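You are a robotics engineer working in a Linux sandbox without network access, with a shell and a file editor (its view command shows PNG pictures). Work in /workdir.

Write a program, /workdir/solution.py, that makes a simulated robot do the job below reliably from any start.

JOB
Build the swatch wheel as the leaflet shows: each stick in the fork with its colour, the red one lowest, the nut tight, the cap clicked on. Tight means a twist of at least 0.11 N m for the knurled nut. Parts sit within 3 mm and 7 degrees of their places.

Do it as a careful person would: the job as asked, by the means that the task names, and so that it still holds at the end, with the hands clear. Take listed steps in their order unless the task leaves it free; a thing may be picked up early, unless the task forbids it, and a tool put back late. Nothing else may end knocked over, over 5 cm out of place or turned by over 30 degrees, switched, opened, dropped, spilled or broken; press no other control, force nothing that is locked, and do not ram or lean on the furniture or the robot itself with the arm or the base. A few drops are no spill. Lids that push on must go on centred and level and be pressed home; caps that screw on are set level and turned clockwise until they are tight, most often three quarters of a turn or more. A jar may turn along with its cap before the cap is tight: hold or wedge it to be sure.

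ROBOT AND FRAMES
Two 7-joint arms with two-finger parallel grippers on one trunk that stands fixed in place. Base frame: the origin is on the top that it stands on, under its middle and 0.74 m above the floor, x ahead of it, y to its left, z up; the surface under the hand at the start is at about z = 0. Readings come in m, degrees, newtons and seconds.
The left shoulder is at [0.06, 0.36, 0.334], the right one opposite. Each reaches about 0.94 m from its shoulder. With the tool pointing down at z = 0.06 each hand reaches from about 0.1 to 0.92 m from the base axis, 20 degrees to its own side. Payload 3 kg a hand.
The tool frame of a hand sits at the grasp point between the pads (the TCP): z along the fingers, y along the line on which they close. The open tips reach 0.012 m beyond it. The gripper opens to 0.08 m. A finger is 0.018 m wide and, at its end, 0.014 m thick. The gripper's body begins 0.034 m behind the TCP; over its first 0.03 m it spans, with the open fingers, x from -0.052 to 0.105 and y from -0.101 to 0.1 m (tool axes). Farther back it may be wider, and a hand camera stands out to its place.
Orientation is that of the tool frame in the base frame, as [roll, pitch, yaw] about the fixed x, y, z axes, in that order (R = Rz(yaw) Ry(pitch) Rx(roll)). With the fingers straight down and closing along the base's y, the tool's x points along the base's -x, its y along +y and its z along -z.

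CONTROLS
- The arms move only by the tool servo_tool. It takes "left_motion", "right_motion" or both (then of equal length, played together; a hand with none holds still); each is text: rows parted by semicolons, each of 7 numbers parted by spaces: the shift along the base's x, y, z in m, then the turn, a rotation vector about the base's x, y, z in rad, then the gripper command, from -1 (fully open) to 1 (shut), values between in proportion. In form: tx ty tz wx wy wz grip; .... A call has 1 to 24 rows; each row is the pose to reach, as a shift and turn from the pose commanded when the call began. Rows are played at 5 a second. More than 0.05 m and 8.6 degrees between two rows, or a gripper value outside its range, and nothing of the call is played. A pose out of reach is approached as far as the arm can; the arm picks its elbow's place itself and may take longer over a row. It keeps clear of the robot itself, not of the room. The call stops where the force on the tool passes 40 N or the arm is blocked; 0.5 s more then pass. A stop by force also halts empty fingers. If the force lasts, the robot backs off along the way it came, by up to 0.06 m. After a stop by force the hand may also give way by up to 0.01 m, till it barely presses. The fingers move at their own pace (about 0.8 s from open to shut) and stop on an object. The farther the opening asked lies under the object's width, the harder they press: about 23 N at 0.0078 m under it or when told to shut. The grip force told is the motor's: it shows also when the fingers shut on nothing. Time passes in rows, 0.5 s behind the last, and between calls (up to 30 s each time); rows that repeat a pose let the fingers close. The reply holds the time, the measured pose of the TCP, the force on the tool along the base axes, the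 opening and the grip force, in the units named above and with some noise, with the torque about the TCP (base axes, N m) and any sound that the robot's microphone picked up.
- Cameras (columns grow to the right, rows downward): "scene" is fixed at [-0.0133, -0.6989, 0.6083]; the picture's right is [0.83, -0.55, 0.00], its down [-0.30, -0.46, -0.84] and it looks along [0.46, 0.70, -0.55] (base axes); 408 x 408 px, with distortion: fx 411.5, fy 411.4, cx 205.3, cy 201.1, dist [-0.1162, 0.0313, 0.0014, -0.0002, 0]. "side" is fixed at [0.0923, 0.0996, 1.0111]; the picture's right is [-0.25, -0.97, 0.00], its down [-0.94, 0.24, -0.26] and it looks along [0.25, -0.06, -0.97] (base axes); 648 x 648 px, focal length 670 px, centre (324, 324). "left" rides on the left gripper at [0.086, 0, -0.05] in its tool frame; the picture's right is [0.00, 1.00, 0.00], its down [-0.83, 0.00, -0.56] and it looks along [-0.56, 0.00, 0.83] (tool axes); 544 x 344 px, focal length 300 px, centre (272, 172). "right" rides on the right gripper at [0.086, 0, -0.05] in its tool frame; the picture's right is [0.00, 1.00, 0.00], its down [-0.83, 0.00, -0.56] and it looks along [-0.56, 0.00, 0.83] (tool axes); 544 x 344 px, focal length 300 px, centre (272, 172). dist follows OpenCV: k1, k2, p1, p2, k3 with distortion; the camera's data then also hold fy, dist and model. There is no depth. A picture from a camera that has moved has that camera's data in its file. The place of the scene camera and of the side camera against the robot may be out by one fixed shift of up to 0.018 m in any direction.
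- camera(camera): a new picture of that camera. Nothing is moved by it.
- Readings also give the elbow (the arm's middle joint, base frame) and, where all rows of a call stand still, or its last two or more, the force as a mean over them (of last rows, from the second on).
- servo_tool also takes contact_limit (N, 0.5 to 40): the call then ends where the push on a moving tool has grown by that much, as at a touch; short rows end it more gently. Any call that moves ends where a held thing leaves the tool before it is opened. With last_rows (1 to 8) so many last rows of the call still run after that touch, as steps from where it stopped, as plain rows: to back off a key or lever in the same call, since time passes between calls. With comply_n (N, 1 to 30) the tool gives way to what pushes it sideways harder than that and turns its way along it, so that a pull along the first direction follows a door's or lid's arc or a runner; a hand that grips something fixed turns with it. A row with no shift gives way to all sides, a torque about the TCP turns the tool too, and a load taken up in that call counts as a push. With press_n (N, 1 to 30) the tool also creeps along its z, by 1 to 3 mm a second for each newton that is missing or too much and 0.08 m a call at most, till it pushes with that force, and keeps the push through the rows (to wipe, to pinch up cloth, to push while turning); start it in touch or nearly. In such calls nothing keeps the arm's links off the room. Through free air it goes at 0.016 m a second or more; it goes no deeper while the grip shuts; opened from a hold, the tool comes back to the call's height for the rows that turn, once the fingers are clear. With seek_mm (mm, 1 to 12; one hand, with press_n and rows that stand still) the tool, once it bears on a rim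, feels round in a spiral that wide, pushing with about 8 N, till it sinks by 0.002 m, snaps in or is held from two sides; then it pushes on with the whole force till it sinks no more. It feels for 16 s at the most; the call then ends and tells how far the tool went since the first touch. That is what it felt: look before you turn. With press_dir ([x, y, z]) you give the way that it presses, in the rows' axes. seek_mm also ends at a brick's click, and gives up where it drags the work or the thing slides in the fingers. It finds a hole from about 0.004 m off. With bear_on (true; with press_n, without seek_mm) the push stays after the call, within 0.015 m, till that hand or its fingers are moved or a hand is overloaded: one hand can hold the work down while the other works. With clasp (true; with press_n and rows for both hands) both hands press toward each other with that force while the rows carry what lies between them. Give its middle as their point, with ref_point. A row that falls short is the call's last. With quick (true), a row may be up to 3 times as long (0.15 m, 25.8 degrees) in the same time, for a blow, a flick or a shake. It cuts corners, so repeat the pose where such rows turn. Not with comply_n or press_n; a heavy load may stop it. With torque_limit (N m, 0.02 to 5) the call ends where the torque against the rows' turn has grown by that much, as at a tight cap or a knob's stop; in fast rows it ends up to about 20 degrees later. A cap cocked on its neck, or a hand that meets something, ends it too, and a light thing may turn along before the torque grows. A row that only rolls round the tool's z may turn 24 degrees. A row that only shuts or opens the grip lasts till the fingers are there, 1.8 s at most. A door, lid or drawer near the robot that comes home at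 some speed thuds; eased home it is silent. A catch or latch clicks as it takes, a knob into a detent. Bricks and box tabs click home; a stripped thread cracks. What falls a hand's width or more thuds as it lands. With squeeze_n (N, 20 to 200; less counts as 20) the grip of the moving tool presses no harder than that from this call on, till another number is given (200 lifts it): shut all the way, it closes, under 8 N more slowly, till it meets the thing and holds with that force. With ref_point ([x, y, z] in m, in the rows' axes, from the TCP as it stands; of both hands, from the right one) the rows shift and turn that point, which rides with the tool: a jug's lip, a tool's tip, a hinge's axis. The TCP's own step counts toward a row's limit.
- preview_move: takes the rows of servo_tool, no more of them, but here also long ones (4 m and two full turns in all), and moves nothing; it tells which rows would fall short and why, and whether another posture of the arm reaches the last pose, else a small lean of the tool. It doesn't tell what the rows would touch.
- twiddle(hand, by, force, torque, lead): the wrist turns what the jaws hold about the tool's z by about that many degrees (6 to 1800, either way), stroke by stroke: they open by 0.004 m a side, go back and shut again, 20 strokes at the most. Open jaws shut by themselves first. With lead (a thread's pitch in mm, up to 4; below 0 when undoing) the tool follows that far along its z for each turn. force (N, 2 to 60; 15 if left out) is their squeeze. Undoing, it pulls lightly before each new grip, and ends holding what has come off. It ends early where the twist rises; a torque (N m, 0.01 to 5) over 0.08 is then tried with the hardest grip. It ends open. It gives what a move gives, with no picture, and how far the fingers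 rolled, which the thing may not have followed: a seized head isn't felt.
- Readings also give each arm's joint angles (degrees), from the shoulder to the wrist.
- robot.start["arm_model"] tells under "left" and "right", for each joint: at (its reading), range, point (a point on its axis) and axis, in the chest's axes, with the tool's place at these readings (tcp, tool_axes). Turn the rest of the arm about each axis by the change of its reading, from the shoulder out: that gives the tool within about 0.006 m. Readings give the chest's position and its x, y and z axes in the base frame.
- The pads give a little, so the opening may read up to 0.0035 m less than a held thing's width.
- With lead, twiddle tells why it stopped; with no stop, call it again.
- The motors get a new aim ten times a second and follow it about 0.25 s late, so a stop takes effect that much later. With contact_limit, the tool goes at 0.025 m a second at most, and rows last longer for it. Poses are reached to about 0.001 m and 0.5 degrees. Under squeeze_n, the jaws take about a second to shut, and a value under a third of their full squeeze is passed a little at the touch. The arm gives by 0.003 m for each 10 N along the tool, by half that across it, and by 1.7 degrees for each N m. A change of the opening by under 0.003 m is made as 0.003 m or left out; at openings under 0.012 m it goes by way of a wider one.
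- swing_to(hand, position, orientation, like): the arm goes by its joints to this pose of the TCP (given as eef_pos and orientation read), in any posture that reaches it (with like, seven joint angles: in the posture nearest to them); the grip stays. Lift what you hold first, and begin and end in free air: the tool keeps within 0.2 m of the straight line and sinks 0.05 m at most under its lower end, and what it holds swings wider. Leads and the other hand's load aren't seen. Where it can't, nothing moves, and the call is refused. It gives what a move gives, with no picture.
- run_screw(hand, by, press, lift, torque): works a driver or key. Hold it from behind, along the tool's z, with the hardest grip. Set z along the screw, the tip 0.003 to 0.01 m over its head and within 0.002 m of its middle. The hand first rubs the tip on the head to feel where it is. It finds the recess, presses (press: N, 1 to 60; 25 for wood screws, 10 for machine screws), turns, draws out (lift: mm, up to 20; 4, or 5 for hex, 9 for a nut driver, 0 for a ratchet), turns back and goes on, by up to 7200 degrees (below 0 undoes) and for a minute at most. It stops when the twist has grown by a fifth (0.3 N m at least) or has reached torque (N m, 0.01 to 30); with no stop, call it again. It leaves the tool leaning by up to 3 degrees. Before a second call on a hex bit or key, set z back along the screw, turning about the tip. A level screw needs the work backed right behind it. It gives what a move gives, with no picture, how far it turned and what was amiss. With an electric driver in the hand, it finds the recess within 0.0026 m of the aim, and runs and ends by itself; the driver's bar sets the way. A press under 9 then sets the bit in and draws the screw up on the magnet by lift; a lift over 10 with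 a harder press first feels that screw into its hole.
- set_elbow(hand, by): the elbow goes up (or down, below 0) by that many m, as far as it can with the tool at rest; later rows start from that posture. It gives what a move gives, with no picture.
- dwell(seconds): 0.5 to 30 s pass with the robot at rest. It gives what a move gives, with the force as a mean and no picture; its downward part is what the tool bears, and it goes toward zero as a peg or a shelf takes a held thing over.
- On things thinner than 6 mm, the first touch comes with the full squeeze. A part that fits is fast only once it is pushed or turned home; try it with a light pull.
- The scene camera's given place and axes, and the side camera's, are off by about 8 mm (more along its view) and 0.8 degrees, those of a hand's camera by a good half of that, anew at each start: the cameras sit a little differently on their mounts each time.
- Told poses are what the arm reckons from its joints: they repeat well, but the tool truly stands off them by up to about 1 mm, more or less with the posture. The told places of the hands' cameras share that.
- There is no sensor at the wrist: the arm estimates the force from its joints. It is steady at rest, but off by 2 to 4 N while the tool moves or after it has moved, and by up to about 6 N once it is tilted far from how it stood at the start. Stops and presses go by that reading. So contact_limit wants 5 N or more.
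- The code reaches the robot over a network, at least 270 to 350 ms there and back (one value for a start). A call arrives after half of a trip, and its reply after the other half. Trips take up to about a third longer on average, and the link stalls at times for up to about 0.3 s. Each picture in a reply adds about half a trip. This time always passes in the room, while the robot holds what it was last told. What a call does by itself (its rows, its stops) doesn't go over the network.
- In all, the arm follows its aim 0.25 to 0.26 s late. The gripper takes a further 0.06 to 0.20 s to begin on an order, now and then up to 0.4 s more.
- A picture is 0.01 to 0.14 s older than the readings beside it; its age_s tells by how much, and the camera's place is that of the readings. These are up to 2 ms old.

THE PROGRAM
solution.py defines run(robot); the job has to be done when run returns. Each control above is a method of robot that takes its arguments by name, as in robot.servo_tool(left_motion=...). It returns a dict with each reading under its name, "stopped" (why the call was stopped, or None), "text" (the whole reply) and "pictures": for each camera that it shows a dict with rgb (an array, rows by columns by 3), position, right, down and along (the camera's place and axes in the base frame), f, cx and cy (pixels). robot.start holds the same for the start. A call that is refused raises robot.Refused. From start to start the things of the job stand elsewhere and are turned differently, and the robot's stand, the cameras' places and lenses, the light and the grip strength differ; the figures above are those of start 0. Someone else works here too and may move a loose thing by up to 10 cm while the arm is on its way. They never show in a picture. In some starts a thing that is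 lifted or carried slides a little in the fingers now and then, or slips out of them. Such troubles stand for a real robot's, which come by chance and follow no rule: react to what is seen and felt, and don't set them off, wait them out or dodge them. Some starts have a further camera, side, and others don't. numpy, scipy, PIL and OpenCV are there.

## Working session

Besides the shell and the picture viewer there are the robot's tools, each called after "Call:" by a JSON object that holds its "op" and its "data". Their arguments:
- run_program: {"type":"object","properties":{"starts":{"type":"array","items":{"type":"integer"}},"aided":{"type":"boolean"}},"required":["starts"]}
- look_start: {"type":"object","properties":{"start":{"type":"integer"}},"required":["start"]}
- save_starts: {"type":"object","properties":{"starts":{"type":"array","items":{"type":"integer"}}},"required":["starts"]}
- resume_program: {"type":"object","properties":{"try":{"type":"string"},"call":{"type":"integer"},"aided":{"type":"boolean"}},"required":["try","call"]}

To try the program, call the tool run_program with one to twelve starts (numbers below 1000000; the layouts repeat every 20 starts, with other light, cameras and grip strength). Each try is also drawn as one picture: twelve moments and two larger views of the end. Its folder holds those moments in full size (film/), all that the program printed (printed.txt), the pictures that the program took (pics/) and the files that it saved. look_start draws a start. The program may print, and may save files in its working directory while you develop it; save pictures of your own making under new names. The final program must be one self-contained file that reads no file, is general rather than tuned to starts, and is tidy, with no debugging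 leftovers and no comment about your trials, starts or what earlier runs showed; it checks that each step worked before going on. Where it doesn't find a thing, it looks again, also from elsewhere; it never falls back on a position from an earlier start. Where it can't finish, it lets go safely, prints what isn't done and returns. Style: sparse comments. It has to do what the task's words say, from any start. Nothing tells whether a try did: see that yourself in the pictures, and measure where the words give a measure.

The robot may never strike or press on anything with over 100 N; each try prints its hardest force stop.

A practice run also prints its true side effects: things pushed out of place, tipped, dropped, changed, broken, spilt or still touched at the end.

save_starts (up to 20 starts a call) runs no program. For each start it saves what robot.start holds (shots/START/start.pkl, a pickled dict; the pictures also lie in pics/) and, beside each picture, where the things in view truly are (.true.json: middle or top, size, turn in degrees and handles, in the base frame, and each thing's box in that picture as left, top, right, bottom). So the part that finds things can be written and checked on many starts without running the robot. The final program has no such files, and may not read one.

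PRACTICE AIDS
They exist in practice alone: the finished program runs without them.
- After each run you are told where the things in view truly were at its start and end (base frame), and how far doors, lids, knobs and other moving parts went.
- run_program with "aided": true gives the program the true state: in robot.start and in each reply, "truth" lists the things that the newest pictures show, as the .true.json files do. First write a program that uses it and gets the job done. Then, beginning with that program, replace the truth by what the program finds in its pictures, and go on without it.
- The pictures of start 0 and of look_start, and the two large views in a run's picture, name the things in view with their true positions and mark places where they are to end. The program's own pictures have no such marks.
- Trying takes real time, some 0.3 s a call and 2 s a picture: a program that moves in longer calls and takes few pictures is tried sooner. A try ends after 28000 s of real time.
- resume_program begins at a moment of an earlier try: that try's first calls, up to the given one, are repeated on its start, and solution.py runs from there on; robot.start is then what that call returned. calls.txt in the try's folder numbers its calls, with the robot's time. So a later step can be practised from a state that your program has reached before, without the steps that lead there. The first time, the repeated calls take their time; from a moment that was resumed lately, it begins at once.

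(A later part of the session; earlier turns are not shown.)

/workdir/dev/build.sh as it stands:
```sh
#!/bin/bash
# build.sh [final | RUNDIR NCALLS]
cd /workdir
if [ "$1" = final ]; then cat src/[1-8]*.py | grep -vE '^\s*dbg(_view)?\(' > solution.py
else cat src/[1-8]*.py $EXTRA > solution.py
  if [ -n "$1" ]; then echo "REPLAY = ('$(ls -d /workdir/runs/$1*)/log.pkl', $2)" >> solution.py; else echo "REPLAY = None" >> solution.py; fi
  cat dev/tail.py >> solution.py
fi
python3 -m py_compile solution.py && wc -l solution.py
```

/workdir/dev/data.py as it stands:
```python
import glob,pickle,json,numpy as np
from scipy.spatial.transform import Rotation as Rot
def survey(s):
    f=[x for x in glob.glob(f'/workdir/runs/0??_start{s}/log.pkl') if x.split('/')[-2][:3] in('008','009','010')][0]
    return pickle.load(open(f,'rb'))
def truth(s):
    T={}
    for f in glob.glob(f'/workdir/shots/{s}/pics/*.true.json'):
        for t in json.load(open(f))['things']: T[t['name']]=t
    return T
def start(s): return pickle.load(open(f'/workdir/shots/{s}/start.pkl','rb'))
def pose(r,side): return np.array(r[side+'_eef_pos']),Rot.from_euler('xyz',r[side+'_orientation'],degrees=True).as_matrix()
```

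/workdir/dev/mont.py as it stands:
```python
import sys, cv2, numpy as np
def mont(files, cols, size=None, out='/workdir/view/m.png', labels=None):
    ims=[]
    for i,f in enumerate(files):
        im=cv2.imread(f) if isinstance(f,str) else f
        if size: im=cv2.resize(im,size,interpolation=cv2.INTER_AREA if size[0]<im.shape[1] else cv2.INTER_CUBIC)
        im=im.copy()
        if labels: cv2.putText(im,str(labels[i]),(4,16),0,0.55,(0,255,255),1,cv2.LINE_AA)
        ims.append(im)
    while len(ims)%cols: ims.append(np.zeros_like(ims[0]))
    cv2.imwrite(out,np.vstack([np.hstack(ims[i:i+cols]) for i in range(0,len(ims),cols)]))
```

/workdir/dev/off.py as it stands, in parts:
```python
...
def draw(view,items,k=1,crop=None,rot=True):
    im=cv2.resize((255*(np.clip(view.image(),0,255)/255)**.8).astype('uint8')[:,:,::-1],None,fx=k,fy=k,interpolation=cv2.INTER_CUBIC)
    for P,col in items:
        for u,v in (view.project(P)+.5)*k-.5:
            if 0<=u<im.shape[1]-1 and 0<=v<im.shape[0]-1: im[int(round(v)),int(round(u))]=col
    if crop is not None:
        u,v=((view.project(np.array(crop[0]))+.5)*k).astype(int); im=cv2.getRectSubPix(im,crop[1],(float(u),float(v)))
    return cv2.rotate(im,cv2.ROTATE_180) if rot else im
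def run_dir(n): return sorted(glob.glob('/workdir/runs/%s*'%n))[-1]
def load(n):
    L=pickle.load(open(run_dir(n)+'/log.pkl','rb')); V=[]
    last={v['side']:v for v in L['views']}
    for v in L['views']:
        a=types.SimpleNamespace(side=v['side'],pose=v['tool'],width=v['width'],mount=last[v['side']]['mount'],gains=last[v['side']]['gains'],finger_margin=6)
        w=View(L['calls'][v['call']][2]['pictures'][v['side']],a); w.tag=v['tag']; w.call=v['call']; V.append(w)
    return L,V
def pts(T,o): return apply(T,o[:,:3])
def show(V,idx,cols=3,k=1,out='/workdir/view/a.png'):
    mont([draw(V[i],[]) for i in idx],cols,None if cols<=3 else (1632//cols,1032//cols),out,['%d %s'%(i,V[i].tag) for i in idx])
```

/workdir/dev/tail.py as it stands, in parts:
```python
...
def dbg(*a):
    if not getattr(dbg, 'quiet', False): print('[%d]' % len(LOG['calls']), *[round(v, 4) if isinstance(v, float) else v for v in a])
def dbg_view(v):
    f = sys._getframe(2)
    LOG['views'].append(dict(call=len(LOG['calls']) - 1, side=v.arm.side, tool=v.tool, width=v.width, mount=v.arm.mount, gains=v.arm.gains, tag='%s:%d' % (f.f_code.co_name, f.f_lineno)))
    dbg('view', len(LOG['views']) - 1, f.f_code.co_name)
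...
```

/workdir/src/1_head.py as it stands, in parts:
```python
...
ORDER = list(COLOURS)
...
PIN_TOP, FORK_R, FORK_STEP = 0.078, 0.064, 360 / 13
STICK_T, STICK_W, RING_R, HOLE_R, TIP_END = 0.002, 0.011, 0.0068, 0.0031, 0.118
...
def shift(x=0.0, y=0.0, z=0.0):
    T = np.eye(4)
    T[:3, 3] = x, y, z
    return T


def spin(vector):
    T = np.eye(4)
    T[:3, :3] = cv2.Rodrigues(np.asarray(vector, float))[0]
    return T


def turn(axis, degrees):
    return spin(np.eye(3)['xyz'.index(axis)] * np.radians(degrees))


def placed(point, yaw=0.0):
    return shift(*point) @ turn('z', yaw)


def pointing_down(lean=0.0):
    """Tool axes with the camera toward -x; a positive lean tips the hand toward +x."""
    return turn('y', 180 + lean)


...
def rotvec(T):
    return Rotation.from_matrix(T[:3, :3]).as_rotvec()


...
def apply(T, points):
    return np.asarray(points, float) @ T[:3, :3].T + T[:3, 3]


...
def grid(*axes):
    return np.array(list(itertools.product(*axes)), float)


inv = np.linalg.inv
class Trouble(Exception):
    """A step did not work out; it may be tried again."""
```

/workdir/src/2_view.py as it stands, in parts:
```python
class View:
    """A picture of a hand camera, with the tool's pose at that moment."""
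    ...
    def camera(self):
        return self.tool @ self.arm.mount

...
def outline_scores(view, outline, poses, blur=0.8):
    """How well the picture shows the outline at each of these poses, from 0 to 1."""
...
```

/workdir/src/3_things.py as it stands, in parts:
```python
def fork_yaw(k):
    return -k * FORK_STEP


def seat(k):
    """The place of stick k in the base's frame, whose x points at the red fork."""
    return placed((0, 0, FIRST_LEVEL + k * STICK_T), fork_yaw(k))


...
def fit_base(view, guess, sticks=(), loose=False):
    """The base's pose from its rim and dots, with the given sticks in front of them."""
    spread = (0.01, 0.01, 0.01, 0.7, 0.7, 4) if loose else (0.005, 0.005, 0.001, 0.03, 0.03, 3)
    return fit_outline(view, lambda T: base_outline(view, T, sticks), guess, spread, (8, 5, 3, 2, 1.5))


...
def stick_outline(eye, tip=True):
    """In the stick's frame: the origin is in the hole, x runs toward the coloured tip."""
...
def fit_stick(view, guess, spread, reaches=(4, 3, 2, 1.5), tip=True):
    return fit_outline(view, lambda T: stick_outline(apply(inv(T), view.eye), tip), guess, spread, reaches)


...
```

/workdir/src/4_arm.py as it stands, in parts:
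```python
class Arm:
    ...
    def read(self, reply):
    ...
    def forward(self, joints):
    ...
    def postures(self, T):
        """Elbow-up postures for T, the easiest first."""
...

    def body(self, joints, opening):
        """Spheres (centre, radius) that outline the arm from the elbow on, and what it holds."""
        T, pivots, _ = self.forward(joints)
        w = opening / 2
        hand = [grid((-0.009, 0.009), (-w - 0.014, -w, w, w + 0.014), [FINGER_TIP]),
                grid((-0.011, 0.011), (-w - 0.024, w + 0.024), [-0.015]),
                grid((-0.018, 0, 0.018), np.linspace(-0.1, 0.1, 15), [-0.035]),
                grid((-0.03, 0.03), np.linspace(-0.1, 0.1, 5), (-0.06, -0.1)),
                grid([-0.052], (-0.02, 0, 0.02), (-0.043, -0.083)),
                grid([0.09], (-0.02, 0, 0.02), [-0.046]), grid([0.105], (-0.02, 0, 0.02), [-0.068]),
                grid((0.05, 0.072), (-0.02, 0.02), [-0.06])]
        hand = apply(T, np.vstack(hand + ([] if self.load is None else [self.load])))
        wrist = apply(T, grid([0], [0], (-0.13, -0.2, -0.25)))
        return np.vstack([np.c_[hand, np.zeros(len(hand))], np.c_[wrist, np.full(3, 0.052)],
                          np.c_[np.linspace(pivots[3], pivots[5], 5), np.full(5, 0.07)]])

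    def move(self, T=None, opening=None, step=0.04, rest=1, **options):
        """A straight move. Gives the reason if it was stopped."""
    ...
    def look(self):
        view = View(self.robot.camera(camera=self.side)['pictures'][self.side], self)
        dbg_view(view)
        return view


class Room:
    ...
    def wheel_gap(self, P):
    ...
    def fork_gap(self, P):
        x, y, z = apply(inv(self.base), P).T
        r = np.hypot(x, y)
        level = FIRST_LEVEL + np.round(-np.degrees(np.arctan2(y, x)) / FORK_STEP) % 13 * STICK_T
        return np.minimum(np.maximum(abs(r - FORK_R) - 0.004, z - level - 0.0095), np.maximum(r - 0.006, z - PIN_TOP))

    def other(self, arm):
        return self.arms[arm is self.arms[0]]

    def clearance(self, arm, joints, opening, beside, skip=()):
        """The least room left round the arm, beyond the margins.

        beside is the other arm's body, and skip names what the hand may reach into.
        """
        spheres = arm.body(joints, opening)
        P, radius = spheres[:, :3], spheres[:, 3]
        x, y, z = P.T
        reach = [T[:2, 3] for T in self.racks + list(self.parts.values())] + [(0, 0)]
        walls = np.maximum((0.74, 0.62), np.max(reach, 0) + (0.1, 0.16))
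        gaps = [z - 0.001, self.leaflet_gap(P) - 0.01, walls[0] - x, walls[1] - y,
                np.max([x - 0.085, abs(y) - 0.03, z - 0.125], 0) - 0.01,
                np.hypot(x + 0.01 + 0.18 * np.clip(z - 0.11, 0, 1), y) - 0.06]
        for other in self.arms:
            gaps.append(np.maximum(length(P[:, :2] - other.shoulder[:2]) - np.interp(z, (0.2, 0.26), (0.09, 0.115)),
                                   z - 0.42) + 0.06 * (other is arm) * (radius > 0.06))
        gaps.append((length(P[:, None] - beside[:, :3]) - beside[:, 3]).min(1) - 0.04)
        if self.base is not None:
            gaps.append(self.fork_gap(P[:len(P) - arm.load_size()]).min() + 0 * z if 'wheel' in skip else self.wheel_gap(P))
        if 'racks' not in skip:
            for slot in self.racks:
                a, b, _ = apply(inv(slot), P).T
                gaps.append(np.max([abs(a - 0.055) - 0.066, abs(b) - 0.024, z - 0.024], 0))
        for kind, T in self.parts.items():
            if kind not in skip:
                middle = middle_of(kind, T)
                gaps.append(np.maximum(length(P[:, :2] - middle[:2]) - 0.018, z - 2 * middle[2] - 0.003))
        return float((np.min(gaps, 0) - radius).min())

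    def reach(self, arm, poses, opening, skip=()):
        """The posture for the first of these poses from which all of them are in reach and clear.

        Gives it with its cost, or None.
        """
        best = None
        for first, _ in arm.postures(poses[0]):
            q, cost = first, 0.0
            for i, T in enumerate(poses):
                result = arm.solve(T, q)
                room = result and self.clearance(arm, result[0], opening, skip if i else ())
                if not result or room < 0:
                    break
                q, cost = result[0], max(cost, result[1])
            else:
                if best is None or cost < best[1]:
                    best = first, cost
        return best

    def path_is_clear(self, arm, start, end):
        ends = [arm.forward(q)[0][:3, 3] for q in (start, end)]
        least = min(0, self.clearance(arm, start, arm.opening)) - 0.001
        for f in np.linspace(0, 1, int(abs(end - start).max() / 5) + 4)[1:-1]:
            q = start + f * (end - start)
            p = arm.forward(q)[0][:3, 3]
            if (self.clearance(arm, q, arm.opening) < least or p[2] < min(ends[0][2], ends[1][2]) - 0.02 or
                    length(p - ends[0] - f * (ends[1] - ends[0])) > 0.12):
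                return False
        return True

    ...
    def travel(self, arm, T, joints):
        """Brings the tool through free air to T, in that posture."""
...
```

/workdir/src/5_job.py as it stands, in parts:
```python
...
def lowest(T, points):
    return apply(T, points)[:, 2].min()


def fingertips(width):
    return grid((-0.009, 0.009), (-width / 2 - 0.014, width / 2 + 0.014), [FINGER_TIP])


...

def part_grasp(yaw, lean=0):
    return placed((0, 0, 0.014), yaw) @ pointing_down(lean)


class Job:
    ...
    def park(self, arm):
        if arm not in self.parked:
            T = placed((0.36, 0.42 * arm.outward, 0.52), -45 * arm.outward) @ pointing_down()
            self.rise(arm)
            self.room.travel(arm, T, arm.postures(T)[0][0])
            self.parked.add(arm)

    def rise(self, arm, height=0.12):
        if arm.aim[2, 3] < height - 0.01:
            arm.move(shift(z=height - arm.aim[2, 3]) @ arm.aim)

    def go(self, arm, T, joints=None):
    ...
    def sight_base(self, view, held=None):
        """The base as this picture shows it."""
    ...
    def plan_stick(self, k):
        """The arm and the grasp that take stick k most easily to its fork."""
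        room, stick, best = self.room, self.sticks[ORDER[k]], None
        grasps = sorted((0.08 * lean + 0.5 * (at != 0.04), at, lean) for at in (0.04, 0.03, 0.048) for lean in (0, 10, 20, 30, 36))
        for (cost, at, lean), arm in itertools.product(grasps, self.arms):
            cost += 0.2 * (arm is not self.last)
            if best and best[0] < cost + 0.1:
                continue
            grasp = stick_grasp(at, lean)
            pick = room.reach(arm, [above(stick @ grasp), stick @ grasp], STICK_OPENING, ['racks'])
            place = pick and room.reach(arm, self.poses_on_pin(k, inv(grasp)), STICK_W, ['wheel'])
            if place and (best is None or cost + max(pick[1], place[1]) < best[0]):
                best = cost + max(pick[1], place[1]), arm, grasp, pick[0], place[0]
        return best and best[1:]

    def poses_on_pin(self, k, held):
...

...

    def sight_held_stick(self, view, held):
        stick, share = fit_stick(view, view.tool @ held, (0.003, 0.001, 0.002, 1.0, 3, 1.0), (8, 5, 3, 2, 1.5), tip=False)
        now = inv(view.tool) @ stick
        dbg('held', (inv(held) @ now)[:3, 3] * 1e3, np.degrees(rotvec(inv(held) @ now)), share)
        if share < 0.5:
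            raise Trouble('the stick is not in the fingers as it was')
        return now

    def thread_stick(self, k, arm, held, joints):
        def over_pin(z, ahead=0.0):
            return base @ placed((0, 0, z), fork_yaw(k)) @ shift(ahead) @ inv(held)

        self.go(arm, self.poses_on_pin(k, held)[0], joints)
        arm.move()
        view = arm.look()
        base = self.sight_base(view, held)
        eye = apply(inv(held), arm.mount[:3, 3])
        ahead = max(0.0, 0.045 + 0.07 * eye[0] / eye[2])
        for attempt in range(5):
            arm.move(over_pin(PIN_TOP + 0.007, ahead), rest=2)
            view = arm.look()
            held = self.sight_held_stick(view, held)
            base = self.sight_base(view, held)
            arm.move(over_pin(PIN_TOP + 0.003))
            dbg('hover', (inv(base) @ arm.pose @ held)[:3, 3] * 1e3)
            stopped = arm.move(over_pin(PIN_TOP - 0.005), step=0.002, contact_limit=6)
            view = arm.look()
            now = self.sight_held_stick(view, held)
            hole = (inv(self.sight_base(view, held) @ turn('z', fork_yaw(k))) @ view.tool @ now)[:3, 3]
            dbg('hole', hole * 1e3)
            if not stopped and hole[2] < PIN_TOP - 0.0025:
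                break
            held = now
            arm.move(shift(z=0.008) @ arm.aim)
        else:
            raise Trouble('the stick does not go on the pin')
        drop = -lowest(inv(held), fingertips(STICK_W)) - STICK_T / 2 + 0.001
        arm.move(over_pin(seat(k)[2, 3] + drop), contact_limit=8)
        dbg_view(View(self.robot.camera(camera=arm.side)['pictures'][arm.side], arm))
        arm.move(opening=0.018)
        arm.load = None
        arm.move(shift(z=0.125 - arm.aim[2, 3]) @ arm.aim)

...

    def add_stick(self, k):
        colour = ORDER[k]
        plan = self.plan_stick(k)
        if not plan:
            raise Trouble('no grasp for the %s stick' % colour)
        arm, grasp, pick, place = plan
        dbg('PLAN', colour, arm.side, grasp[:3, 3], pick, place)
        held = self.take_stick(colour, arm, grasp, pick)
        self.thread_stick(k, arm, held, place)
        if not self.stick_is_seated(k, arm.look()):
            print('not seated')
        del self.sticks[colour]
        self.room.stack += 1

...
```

```bash
cd /workdir; python3 - <<'E'
p='src/4_arm.py'; s=open(p).read()
s=s.replace('''    def body(self, joints, opening):
        """Spheres (centre, radius) that outline the arm from the elbow on, and what it holds."""''','''    def body(self, joints, opening, load=None):
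        """Spheres (centre, radius) that outline the arm from the elbow on, and what it holds."""''')
s=s.replace("([] if self.load is None else [self.load])","([] if load is None else [load])")
s=s.replace('''    def clearance(self, arm, joints, opening, beside, skip=()):
        """The least room left round the arm, beyond the margins.

        beside is the other arm's body, and skip names what the hand may reach into.
        """
        spheres = arm.body(joints, opening)
''','''    def clearance(self, arm, spheres, beside, skip=()):
        """The least room left round an arm's body, beyond the margins.

        beside is the other arm's body, and skip names what the hand may reach into.
        """
''')
s=s.replace("self.fork_gap(P[:len(P) - arm.load_size()]).min() + 0 * z if 'wheel' in skip else self.wheel_gap(P)","self.fork_gap(P) if 'wheel' in skip else self.wheel_gap(P)")
s=s.replace("""        best = None
        for first, _ in arm.postures(poses[0]):""","""        best, beside = None, self.other(arm).home_body
        for first, _ in arm.postures(poses[0]):""")
s=s.replace("self.clearance(arm, result[0], opening, skip if i else ())","self.clearance(arm, arm.body(result[0], opening), beside, skip if i else ())")
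s=s.replace("""        ends = [arm.forward(q)[0][:3, 3] for q in (start, end)]
        least = min(0, self.clearance(arm, start, arm.opening)) - 0.001
""","""        def room(q):
            return self.clearance(arm, arm.body(q, arm.opening, arm.load), beside)

        beside = self.other(arm).body(self.other(arm).joints, 0.08)
        ends = [arm.forward(q)[0][:3, 3] for q in (start, end)]
        least = min(0, room(start)) - 0.001
""")
s=s.replace("(self.clearance(arm, q, arm.opening) < least or","(room(q) < least or")
open(p,'w').write(s)
p='src/5_job.py'; s=open(p).read()
s=s.replace("""            T = placed((0.36, 0.42 * arm.outward, 0.52), -45 * arm.outward) @ pointing_down()
            self.rise(arm)
            self.room.travel(arm, T, arm.postures(T)[0][0])
""","""            self.rise(arm)
            self.room.travel(arm, arm.home, arm.home_joints)
""")
s=s.replace("""        for other in self.arms:
            if other is not arm:
                self.park(other)
""","""        self.park(self.room.other(arm))
""")
s=s.replace("self.poses_on_pin(k, inv(grasp)), STICK_W, ['wheel'])","self.poses_on_pin(k, inv(grasp)), 0.016, ['wheel'])")
s=s.replace("arm.move(opening=0.018)","arm.move(opening=0.016)")
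open(p,'w').write(s)
E
cd dev; cat > t4.py <<'E'
from off import *
W=pickle.load(open('/workdir/dev/world.pkl','rb'))
for s in map(int,sys.argv[1:]) if sys.argv[1:] else range(20):
    t0=time.time()
    rb=types.SimpleNamespace(start=start(s)); job=Job(rb); room=job.room; T=truth(s)
    room.base=placed((*W[s]['base'][:2,3],0),180); room.leaflet=W[s]['leaf']
    job.sticks={n.split()[0]:placed((*t['centre'][:2],.017),t['yaw'])@shift(-.0555) for n,t in T.items() if 'stick' in n}
    room.racks=list(job.sticks.values()); out=[]
    for k,c in enumerate(ORDER):
        room.stack=k; p=job.plan_stick(k)
        if not p: out.append(c[:3]+':NONE'); continue
        G=p[1]; lean=np.degrees(np.arcsin(-G[0,2])); at=(G@shift(z=.008))[0,3]
        out.append('%s%s%s'%(p[0].side[0],'%.0f'%lean if abs(lean)>1 else '','@%.0f'%(at*1e3) if abs(at-.04)>1e-4 else ''))
    print(s,(room.base[:2,3]*1e3).round(),' '.join(out),'%.1fs'%(time.time()-t0))
E
python3 t4.py
```

```text
0 [318.  -2.] r@30 l r r r10 r l l r l l20 l l 0.7s
1 [ 371. -101.] l@30 l l r l l l r10 l l l l l 0.4s
2 [ 316. -148.] l@30 l l gre:NONE r20 l l r10 l l l gre:NONE r20 1.3s
3 [364. -49.] r@30 l r20 r l r l l r l r r l 0.9s
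4 [323. -51.] r@30 l r r l10 r l l20 r l l10 l l 0.7s
5 [ 330. -101.] r@30 l20 r r l20 r l r36 l l20 r10 l r30 1.7s
6 [ 361. -144.] l@30 l r r r l l r l r l l r@30 0.2s
7 [ 322. -144.] l10@30 l r r r20 r l r10 r l l10 l r20 1.5s
8 [367. -60.] r@30 l r r r r l r l l l20 l r 0.6s
9 [ 326. -102.] l@30 l r r l10 l l l l l l l l 0.3s
10 [366. -56.] r@30 l r r l r l l r l l10 l l 0.5s
11 [365. -52.] l@30 l l r l l l r10 l l l l l@30 0.4s
12 [362.   1.] l@30 l l r l l l l l l l l l 0.2s
13 [319.  42.] r@30 l r r r r l l r l r r l 0.4s
14 [367. 146.] l20@30 r l20 r@30 l l20 l l l20 l l20 r l 2.2s
15 [ 363. -148.] l@30 l r r l r l r10 l l l10 l r10@30 1.2s
16 [ 371. -147.] l@30 l r r r20 l l r10 l r20 l gre:NONE r10 1.6s
17 [372.  38.] r@30 l l10 r r r l l r l l10 r l 0.6s
18 [ 371. -149.] l@30 r l r r l l r l r l l r 0.3s
19 [279. -98.] l@30 l r r l10 r l r l l l10 l l20@48 1.1s
```

```bash
cd /workdir/dev; cat > t6.py <<'E'
from off import *
L,V=load('014')
idx=[i for i,v in enumerate(V) if v.tag.startswith('thread_stick')]
print([(i,V[i].tag) for i in idx[:8]])
show(V,[31,32,33,34,87,88,89,90,95],3)
E
python3 t6.py
```

```text
[(30, 'thread_stick:1079'), (31, 'thread_stick:1085'), (32, 'thread_stick:1091'), (37, 'thread_stick:1079'), (38, 'thread_stick:1085'), (39, 'thread_stick:1091'), (44, 'thread_stick:1079'), (45, 'thread_stick:1085')]
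```

View /workdir/view/a.png

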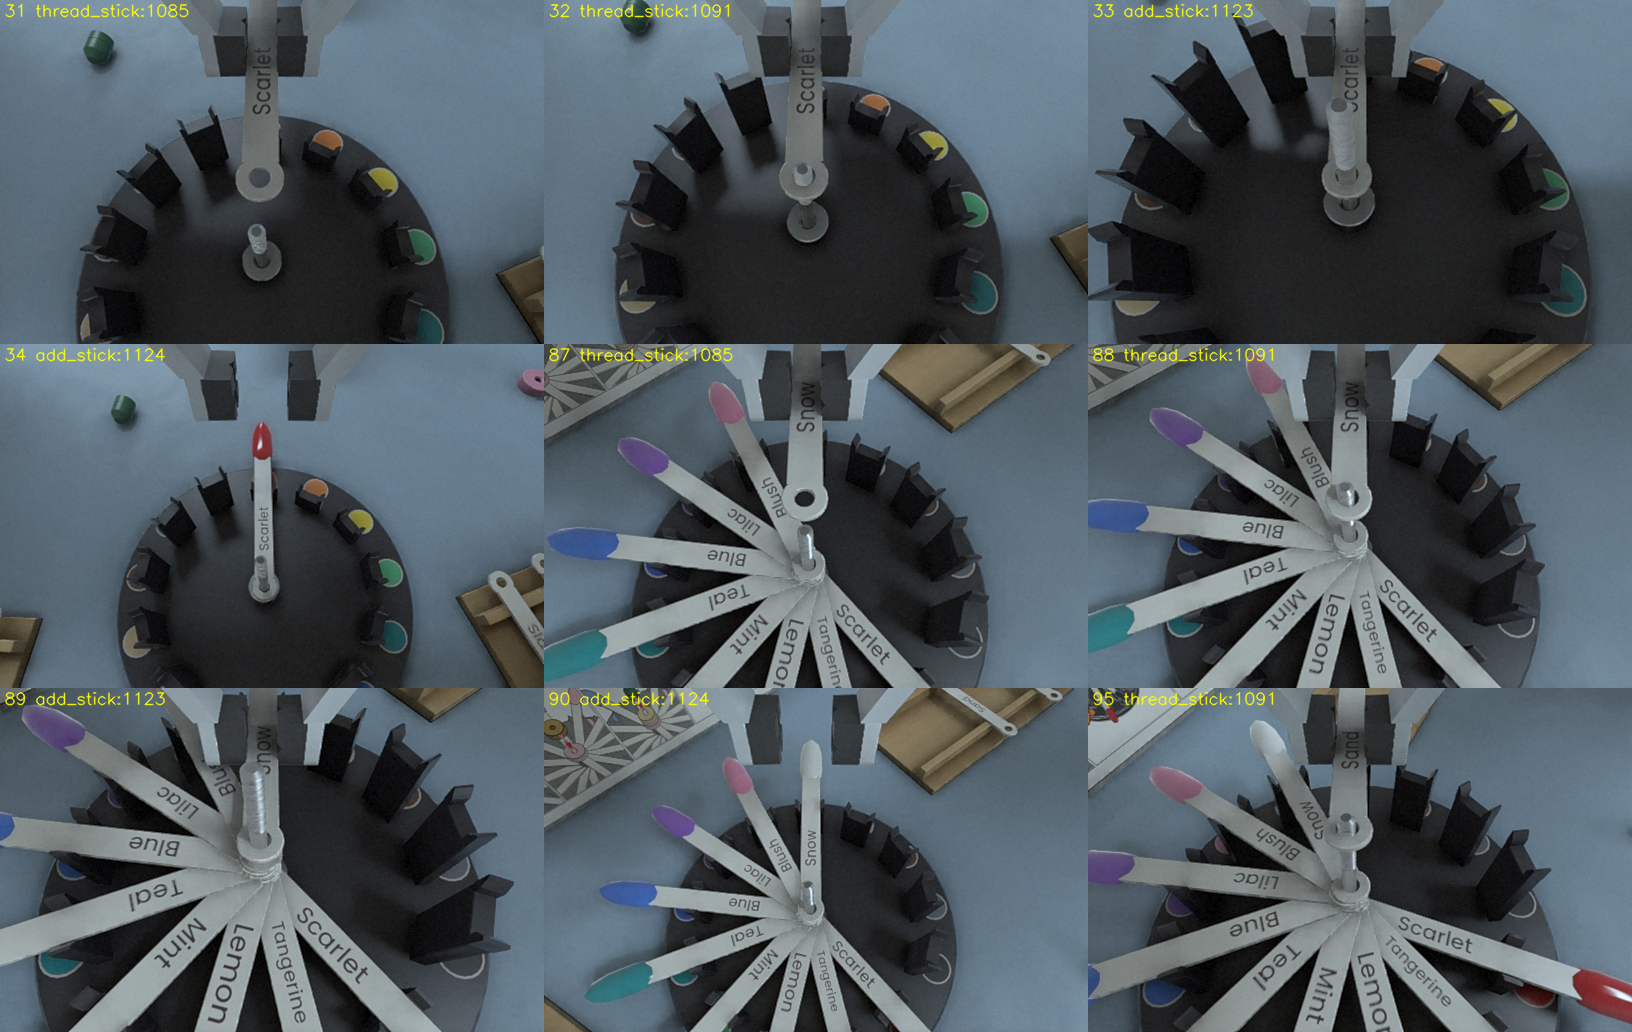

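```bash
cd /workdir/dev; cat > t6.py <<'E'
from off import *
import re
L,V=load('014')
txt=open(run_dir('014')+'/printed.txt').read()
ats=[float(x) for x in re.findall(r'PLAN \w+ left \[([\d.]+)',txt)][1:]
base=placed((.319,-.001,0),180.5)
def tipped(held,a): return shift(z=.008)@turn('y',a)@shift(z=-.008)@held
for k in range(10):
    hov,ent=V[31+7*k],V[32+7*k]
    sticks=[base@seat(j) for j in range(k)]
    base,_=fit_base(hov,base,sticks+[base@placed((0,0,.085),fork_yaw(k))])
    # held from geometry
    held=inv(ent.tool)@base@placed((0,0,.073),fork_yaw(k))
    T,sh=fit_stick(hov,hov.tool@held,(0.003, 0.001, 0.002, 1.0, 3, 1.0),(8,5,3,2,1.5),tip=False); held=inv(hov.tool)@T
    A=np.arange(-4,16,.5)
    o=stick_outline(apply(inv(ent.tool@held),ent.eye),False); o=o[o[:,0]<.02]
    sc=outline_scores(ent,o,[ent.tool@tipped(held,a) for a in A])
    b=A[sc.argmax()]
    print(k,ORDER[k],'best',b,'score %.2f'%sc.max(),'others %.2f'%sc[abs(A-b)>3].max(), 'z',(ent.tool@tipped(held,5))[2,3].round(4))
    if k<9:
        v=V[34+7*k]; b2,_=fit_base(v,base,sticks+[base@seat(k)])
        G=grid(np.arange(0,.031,.001),np.arange(0,.016,.001),(-1.5,-.75,0,.75,1.5),(0,))
        P=[b2@seat(k)@shift(z=r)@turn('z',y)@turn('y',-np.degrees((f-r)/.064)) for r,f,y,_ in G]
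        o=stick_outline(apply(inv(b2@seat(k)),v.eye))
        sc=outline_scores(v,o,P); ok=(G[:,0]<.0025)&(G[:,1]<.0025)
        print('    seat best',G[sc.argmax()]*[1e3,1e3,1,1],'%.2f'%sc.max(),'ok %.2f'%sc[ok].max(),'far %.2f'%sc[(G[:,0]>.0045)|(G[:,1]>.0055)].max())
E
python3 t6.py
```

```text
0 red best -1.0 score 0.48 others 0.44 z 0.0761
    seat best [0.   0.   0.75 0.  ] 0.87 ok 0.87 far 0.78
1 orange best 1.5 score 0.30 others 0.23 z 0.0755
    seat best [4. 2. 0. 0.] 0.81 ok 0.80 far 0.80
2 yellow best 1.0 score 0.69 others 0.53 z 0.0766
    seat best [0. 0. 0. 0.] 0.83 ok 0.83 far 0.80
3 green best 1.0 score 0.50 others 0.28 z 0.0745
    seat best [ 3.    0.   -0.75  0.  ] 0.76 ok 0.75 far 0.71
4 teal best -1.0 score 0.49 others 0.24 z 0.0756
    seat best [ 2.    2.   -0.75  0.  ] 0.74 ok 0.74 far 0.69
5 blue best 1.5 score 0.61 others 0.52 z 0.0752
    seat best [0. 0. 0. 0.] 0.70 ok 0.70 far 0.62
6 purple best 0.0 score 0.51 others 0.21 z 0.0752
    seat best [1. 2. 0. 0.] 0.67 ok 0.67 far 0.63
7 pink best 0.0 score 0.60 others 0.21 z 0.0753
    seat best [2. 2. 0. 0.] 0.67 ok 0.67 far 0.62
8 white best -1.5 score 0.48 others 0.25 z 0.0748
    seat best [ 0.    1.   -0.75  0.  ] 0.68 ok 0.68 far 0.60
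9 beige best 1.0 score 0.35 others 0.24 z 0.0754
```

```bash
cd /workdir; python3 - <<'E'
p='src/5_job.py'; s=open(p).read()
a=s.index("    def sight_held_stick"); b=s.index("    def add_stick")
new='''    def sight_held_stick(self, view, held):
        stick, share = fit_stick(view, view.tool @ held, (0.003, 0.001, 0.002, 1.0, 3, 1.0), (8, 5, 3, 2, 1.5), tip=False)
        now = inv(view.tool) @ stick
        dbg('held', (inv(held) @ now)[:3, 3] * 1e3, np.degrees(rotvec(inv(held) @ now)), share)
        if share < 0.4:
            raise Trouble('the stick is not in the fingers as it was')
        return now

    def tipped_by(self, view, held):
        """The angle by which the ring has been pushed up, about the pads."""
        angles = np.arange(-2, 16, 0.5)
        outline = stick_outline(apply(inv(view.tool @ held), view.eye), tip=False)
        scores = outline_scores(view, outline[outline[:, 0] < 0.02], [view.tool @ tipped(held, a) for a in angles])
        dbg('tipped', angles[scores.argmax()], scores.max(), scores[angles > 5].max())
        return angles[scores.argmax()]

    def thread_stick(self, k, arm, held, joints):
        def over_pin(z, ahead=0.0):
            return base @ placed((0, 0, z), fork_yaw(k)) @ shift(ahead) @ inv(held)

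        self.go(arm, self.poses_on_pin(k, held)[0], joints)
        arm.move()
        view = arm.look()
        base = self.sight_base(view, held)
        eye = apply(inv(held), arm.mount[:3, 3])
        ahead = max(0.0, 0.045 + 0.07 * eye[0] / eye[2])
        for attempt in range(5):
            arm.move(over_pin(PIN_TOP + 0.007, ahead), rest=2)
            view = arm.look()
            held = self.sight_held_stick(view, held)
            base = self.sight_base(view, held)
            arm.move(over_pin(PIN_TOP + 0.003))
            dbg('hover', (inv(base) @ arm.pose @ held)[:3, 3] * 1e3)
            stopped = arm.move(over_pin(PIN_TOP - 0.005), step=0.002, contact_limit=6)
            angle = self.tipped_by(arm.look(), held)
            if not stopped and angle < 4:
                break
            held = tipped(held, angle)
            arm.move(shift(z=0.01) @ arm.aim)
        else:
            raise Trouble('the stick does not go on the pin')
        drop = -lowest(inv(held), fingertips(STICK_W)) - STICK_T / 2 + 0.001
        arm.move(over_pin(seat(k)[2, 3] + drop), contact_limit=8)
        dbg_view(View(self.robot.camera(camera=arm.side)['pictures'][arm.side], arm))
        arm.move(opening=0.016)
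        arm.load = None
        arm.move(shift(z=0.125 - arm.aim[2, 3]) @ arm.aim)

    def stick_is_seated(self, k, view):
        """Whether the stick shows as well in its place as it does higher up on the pin or on the fork."""
        place = self.sight_base(view, inv(view.tool) @ self.room.base @ seat(k)) @ seat(k)
        lifts = grid(np.arange(0, 0.04, 0.0015), np.arange(0, 0.016, 0.0015), (-1.4, -0.7, 0, 0.7, 1.4))
        poses = [place @ placed((0, 0, ring), yaw) @ spin((0, (ring - fork) / FORK_R, 0)) for ring, fork, yaw in lifts]
        scores = outline_scores(view, stick_outline(apply(inv(place), view.eye)), poses)
        home = scores[lifts[:, :2].max(1) < 0.0035].max()
        dbg('seated', lifts[scores.argmax()] * [1e3, 1e3, 1], home, scores.max())
        return home > max(0.4, scores.max() - 0.05)

'''
s=s[:a]+new+s[b:]
s=s.replace('''def part_grasp(''','''def tipped(held, angle):
    return shift(z=0.008) @ turn('y', angle) @ shift(z=-0.008) @ held


def part_grasp(''')
open(p,'w').write(s)
E
dev/build.sh
```

```text
1291 solution.py
```

Call:
{"op": "run_program", "data": {"starts": [0]}}

```text
start 0: the program ran to its end; ended at 215 s after 138 calls; force stops 0; side effects: none; picture: runs/015_start0/film.png
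truly, at the start (base frame, m): hub collar middle [0.475, 0.249, 0.006], turned -8.0 degrees; red display stick middle [0.335, 0.25, 0.018], turned 20.0 degrees; orange display stick middle [0.39, -0.196, 0.018], turned -2.0 degrees; yellow display stick middle [0.301, 0.34, 0.018], turned 20.0 degrees; green display stick middle [0.357, 0.19, 0.018], turned 20.0 degrees; teal display stick middle [0.387, -0.26, 0.018], turned -2.0 degrees; blue display stick middle [0.324, 0.28, 0.018], turned 20.0 degrees; purple display stick middle [0.392, -0.164, 0.018], turned -2.0 degrees; pink display stick middle [0.385, -0.324, 0.018], turned -2.0 degrees; white display stick middle [0.346, 0.22, 0.018], turned 20.0 degrees; beige display stick middle [0.389, -0.228, 0.018], turned -2.0 degrees; brown display stick middle [0.313, 0.31, 0.018], turned 20.0 degrees; grey display stick middle [0.368, 0.16, 0.018], turned 20.0 degrees; black display stick middle [0.386, -0.292, 0.018], turned -2.0 degrees; hub washer middle [0.139, 0.234, 0.004], turned 62.0 degrees; knurled nut middle [0.35, -0.38, 0.006], turned -147.0 degrees
truly, at the end (base frame, m): hub collar middle [0.32, 0.0, 0.018], turned -112.0 degrees; red display stick middle [0.263, -0.001, 0.026], turned -180.0 degrees; orange display stick middle [0.27, 0.026, 0.029], turned 153.0 degrees; yellow display stick middle [0.301, 0.34, 0.018], turned 20.0 degrees; green display stick middle [0.357, 0.19, 0.018], turned 20.0 degrees; teal display stick middle [0.387, -0.26, 0.018], turned -2.0 degrees; blue display stick middle [0.324, 0.28, 0.018], turned 20.0 degrees; purple display stick middle [0.392, -0.164, 0.018], turned -2.0 degrees; pink display stick middle [0.385, -0.324, 0.018], turned -2.0 degrees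; white display stick middle [0.346, 0.22, 0.018], turned 20.0 degrees; beige display stick middle [0.389, -0.228, 0.018], turned -2.0 degrees; brown display stick middle [0.313, 0.31, 0.018], turned 20.0 degrees; grey display stick middle [0.368, 0.16, 0.018], turned 20.0 degrees; black display stick middle [0.386, -0.292, 0.018], turned -2.0 degrees; hub washer middle [0.139, 0.234, 0.004], turned 62.0 degrees; knurled nut middle [0.35, -0.38, 0.006], turned -147.0 degrees
[ 27.6  16.8  -0.1 160.9  -0.7   2.4  30.7] 
[114]   r [ 375.  -195.4   24.9] w 0.0099 F [0.4 0.  0.5] q [ 27.5  16.8  -0.1 160.9  -0.9   2.4  30.3] 
[115]   r [ 375.  -195.4   49.6] w 0.0099 F [ 0.6  1.1 -1.6] q [ 27.3  10.9   0.1 162.3  -0.7   6.9  30.2] 
[116]   r [ 374.6 -195.7  124.9] w 0.0099 F [-0.2 -0.4 -0.3] q [ 26.9  -6.4   0.7 164.3   0.   22.2  29.6] 
[117]   r [283.6  18.3 122.9] w 0.0099 F [ 1.6 -2.5  0. ] q [ 54.5   5.3   4.7 149.2  -1.3  25.3 -92. ] 
[118]   r [283.7  18.2 122.8] w 0.0099 F [ 1.6 -2.1  0.4] q [ 54.4   5.3   4.8 149.3  -1.3  25.3 -92.5] 
[119] view 33 thread_stick
[119] base [319.75   0.21  -0.7 ] [0.   0.   0.43] 0.8334
[120]   r [283.4  18.   91.6] w 0.0099 F [-0.2 -0.5  1.6] q [ 54.3  10.6   4.7 148.9  -2.8  20.5 -91.9] 
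[121] view 34 thread_stick
[121] held [-0.28 -0.32  0.05] [0.2  0.02 0.12] 0.8333
[121] base [319.04  -0.03  -1.8 ] [-0.   -0.   -0.71] 0.8304
[122]   r [282.8  18.7  87.4] w 0.0099 F [ 0.2 -0.8  0.5] q [ 54.5  11.4   4.5 148.8  -3.   19.7 -90.7] 
[122] hover [ 0.19 -0.27 81.14]
[123]   r [283.2  18.6  79.8] w 0.0099 F [ 0.7 -1.   0.4] q [ 57.8  12.7   1.5 148.6  -1.4  18.6 -91.9] 
[124] view 35 thread_stick
[124] tipped -0.5 0.4836 0.1298
[125]   r [283.3  18.6  38.2] w 0.0099 F [0.5 0.6 1.8] q [ 57.7  20.3   1.3 147.1  -2.5  12.6 -91. ] 
[126] view 36 add_stick
[127]   r [283.5  18.6  38.3] w 0.0158 F [ 0.8 -0.2  3.5] q [ 57.8  20.3   1.2 147.   -2.6  12.7 -91. ] 
[128]   r [282.8  18.4 125.7] w 0.0158 F [ 1.5  1.1 -1.2] q [ 55.7   4.9   3.7 149.2  -1.   25.9 -92.1] 
[129] view 37 add_stick
[129] base [319.78   0.05  -0.23] [0.   0.   0.74] 0.8554
[129] seated [9. 3. 0.] 0.6892 0.7844
not seated
[129] PLAN yellow right [0.04 0.   0.01] [71.91 45.79 -0.01 80.9  -0.04 53.3  51.6 ] [ 58.93   7.77  -0.   145.55  -0.01  26.69 -66.31]
[130] refused it found no way there; nothing moved
[131]   r [284.2 175.9 145.6] w 0.0158 F [ 0.2 -1.1 -0.7] q [ 67.2  20.6   0.  120.6   1.1  38.7 -19.7] 
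[132] refused it found no way there; nothing moved
[133] refused it found no way there; nothing moved
[134]   r [285.3 254.8 155.5] w 0.0158 F [ 0.6 -1.3 -0.7] q [ 69.1  30.1   0.8 103.3   0.3  46.4  16.5] 
[135] refused it found no way there; nothing moved
[136] refused it found no way there; nothing moved
[137]   r [285.2 294.3 160.1] w 0.0158 F [-0.8 -1.7 -0.1] q [72.4 36.  -1.7 92.4  1.8 51.8 33.2] 
[138] refused it found no way there; nothing moved
Not finished: the right arm finds no clear way
calls 138 views 38 cpu 18
```

```bash
cd /workdir/dev; cat > t7.py <<'E'
from off import *
L,V=load('015')
show(V,[29,30,34,35,36,37],3)
E
python3 t7.py
```

```text
(no output)
```

View /workdir/view/a.png

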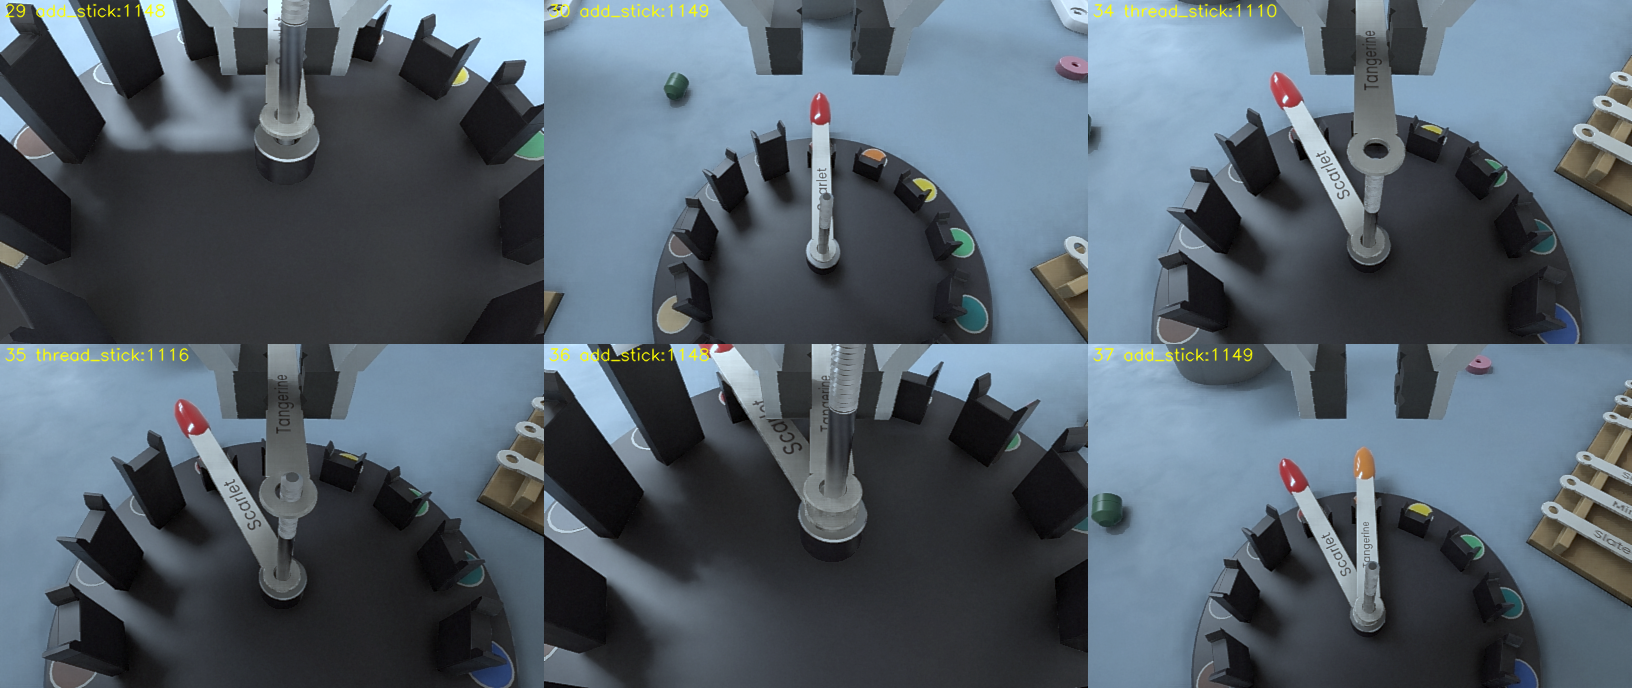

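```bash
cd /workdir/dev; cat > t7.py <<'E'
from off import *
L,V=load('015')
base=placed((.3197,0,0),180.3)
ims=[]
for i,k in ((30,0),(37,1)):
    v=V[i]; b,sh=fit_base(v,base,[base@seat(j) for j in range(k+1)])
    S=b@seat(k)
    o=stick_outline(apply(inv(S),v.eye))
    for c in ((0,0,0),(.064,0,0),(.1,0,0)):
        ims.append(draw(v,[(pts(S,o),(0,0,255))],5,(apply(S,c),(500,400))))
mont(ims,3,None,'/workdir/view/a.png')
E
python3 t7.py
```

```text
(no output)
```

View /workdir/view/a.png

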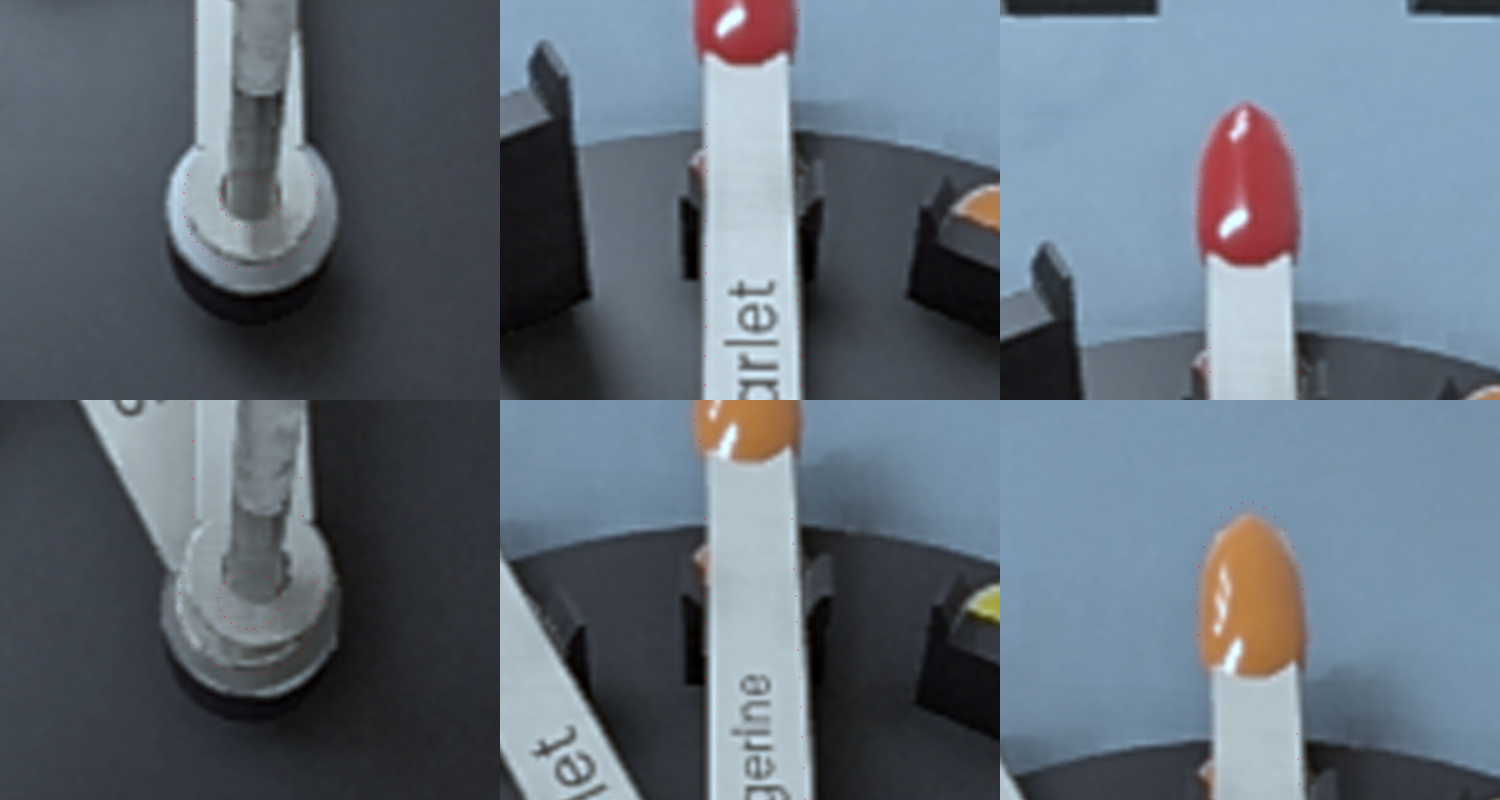

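```bash
cd /workdir/dev; cat > t7.py <<'E'
from off import *
ims=[np.asarray(start(s)['pictures']['scene']['rgb'])[:,:,::-1].copy() for s in (0,2,5,9,13,14,16,19)]
mont(ims,4,None,'/workdir/view/a.png')
rb=types.SimpleNamespace(start=start(0)); job=Job(rb); a=job.arms[0]
print(a.limits.T)
for p,lean in (((.36,.42,.52),0),((.25,.42,.7),0),((.28,.42,.68),-20),((.2,.42,.62),0),((.3,.42,.7),-30)):
    T=placed(p,-45)@pointing_down(lean); q=a.postures(T)
    print(p,lean,q[:1], a.forward(q[0][0])[1][[3,5]] if q else '')
E
python3 t7.py
```

```text
[[-164.  -99. -164.    6. -164.  -33. -209.]
 [ 164.   99.  164.  174.  164.  179.  119.]]
(0.36, 0.42, 0.52) 0 [(array([-11.33, -43.89,   0.  , 130.06,   0.  ,  93.83, -56.32]), 1.0134584409306755e-10)] [[-0.1   0.33  0.62]
 [ 0.27  0.4   0.73]]
(0.25, 0.42, 0.7) 0 [(array([-17.55, -43.4 ,   0.  ,  98.66,   0.  , 124.74, -62.55]), 1.1254879152971511e-09)] [[-0.09  0.31  0.62]
 [ 0.17  0.39  0.91]]
(0.28, 0.42, 0.68) -20 [(array([-17.15, -49.13,  -6.67, 109.99,  14.2 , 110.31, -60.91]), 0.04927741355504153)] [[-0.12  0.31  0.6 ]
 [ 0.15  0.44  0.86]]
(0.2, 0.42, 0.62) 0 [(array([-23.23, -59.28,   0.  , 119.84,   0.  , 119.43, -68.23]), 7.96434829138617e-10)] [[-0.15  0.27  0.57]
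 [ 0.12  0.39  0.83]]
(0.3, 0.42, 0.7) -30 [(array([-11.78, -48.94, -10.95, 109.92,  19.34, 104.31, -57.8 ]), 0.10637227908939335)] [[-0.12  0.34  0.6 ]
 [ 0.15  0.47  0.86]]
```

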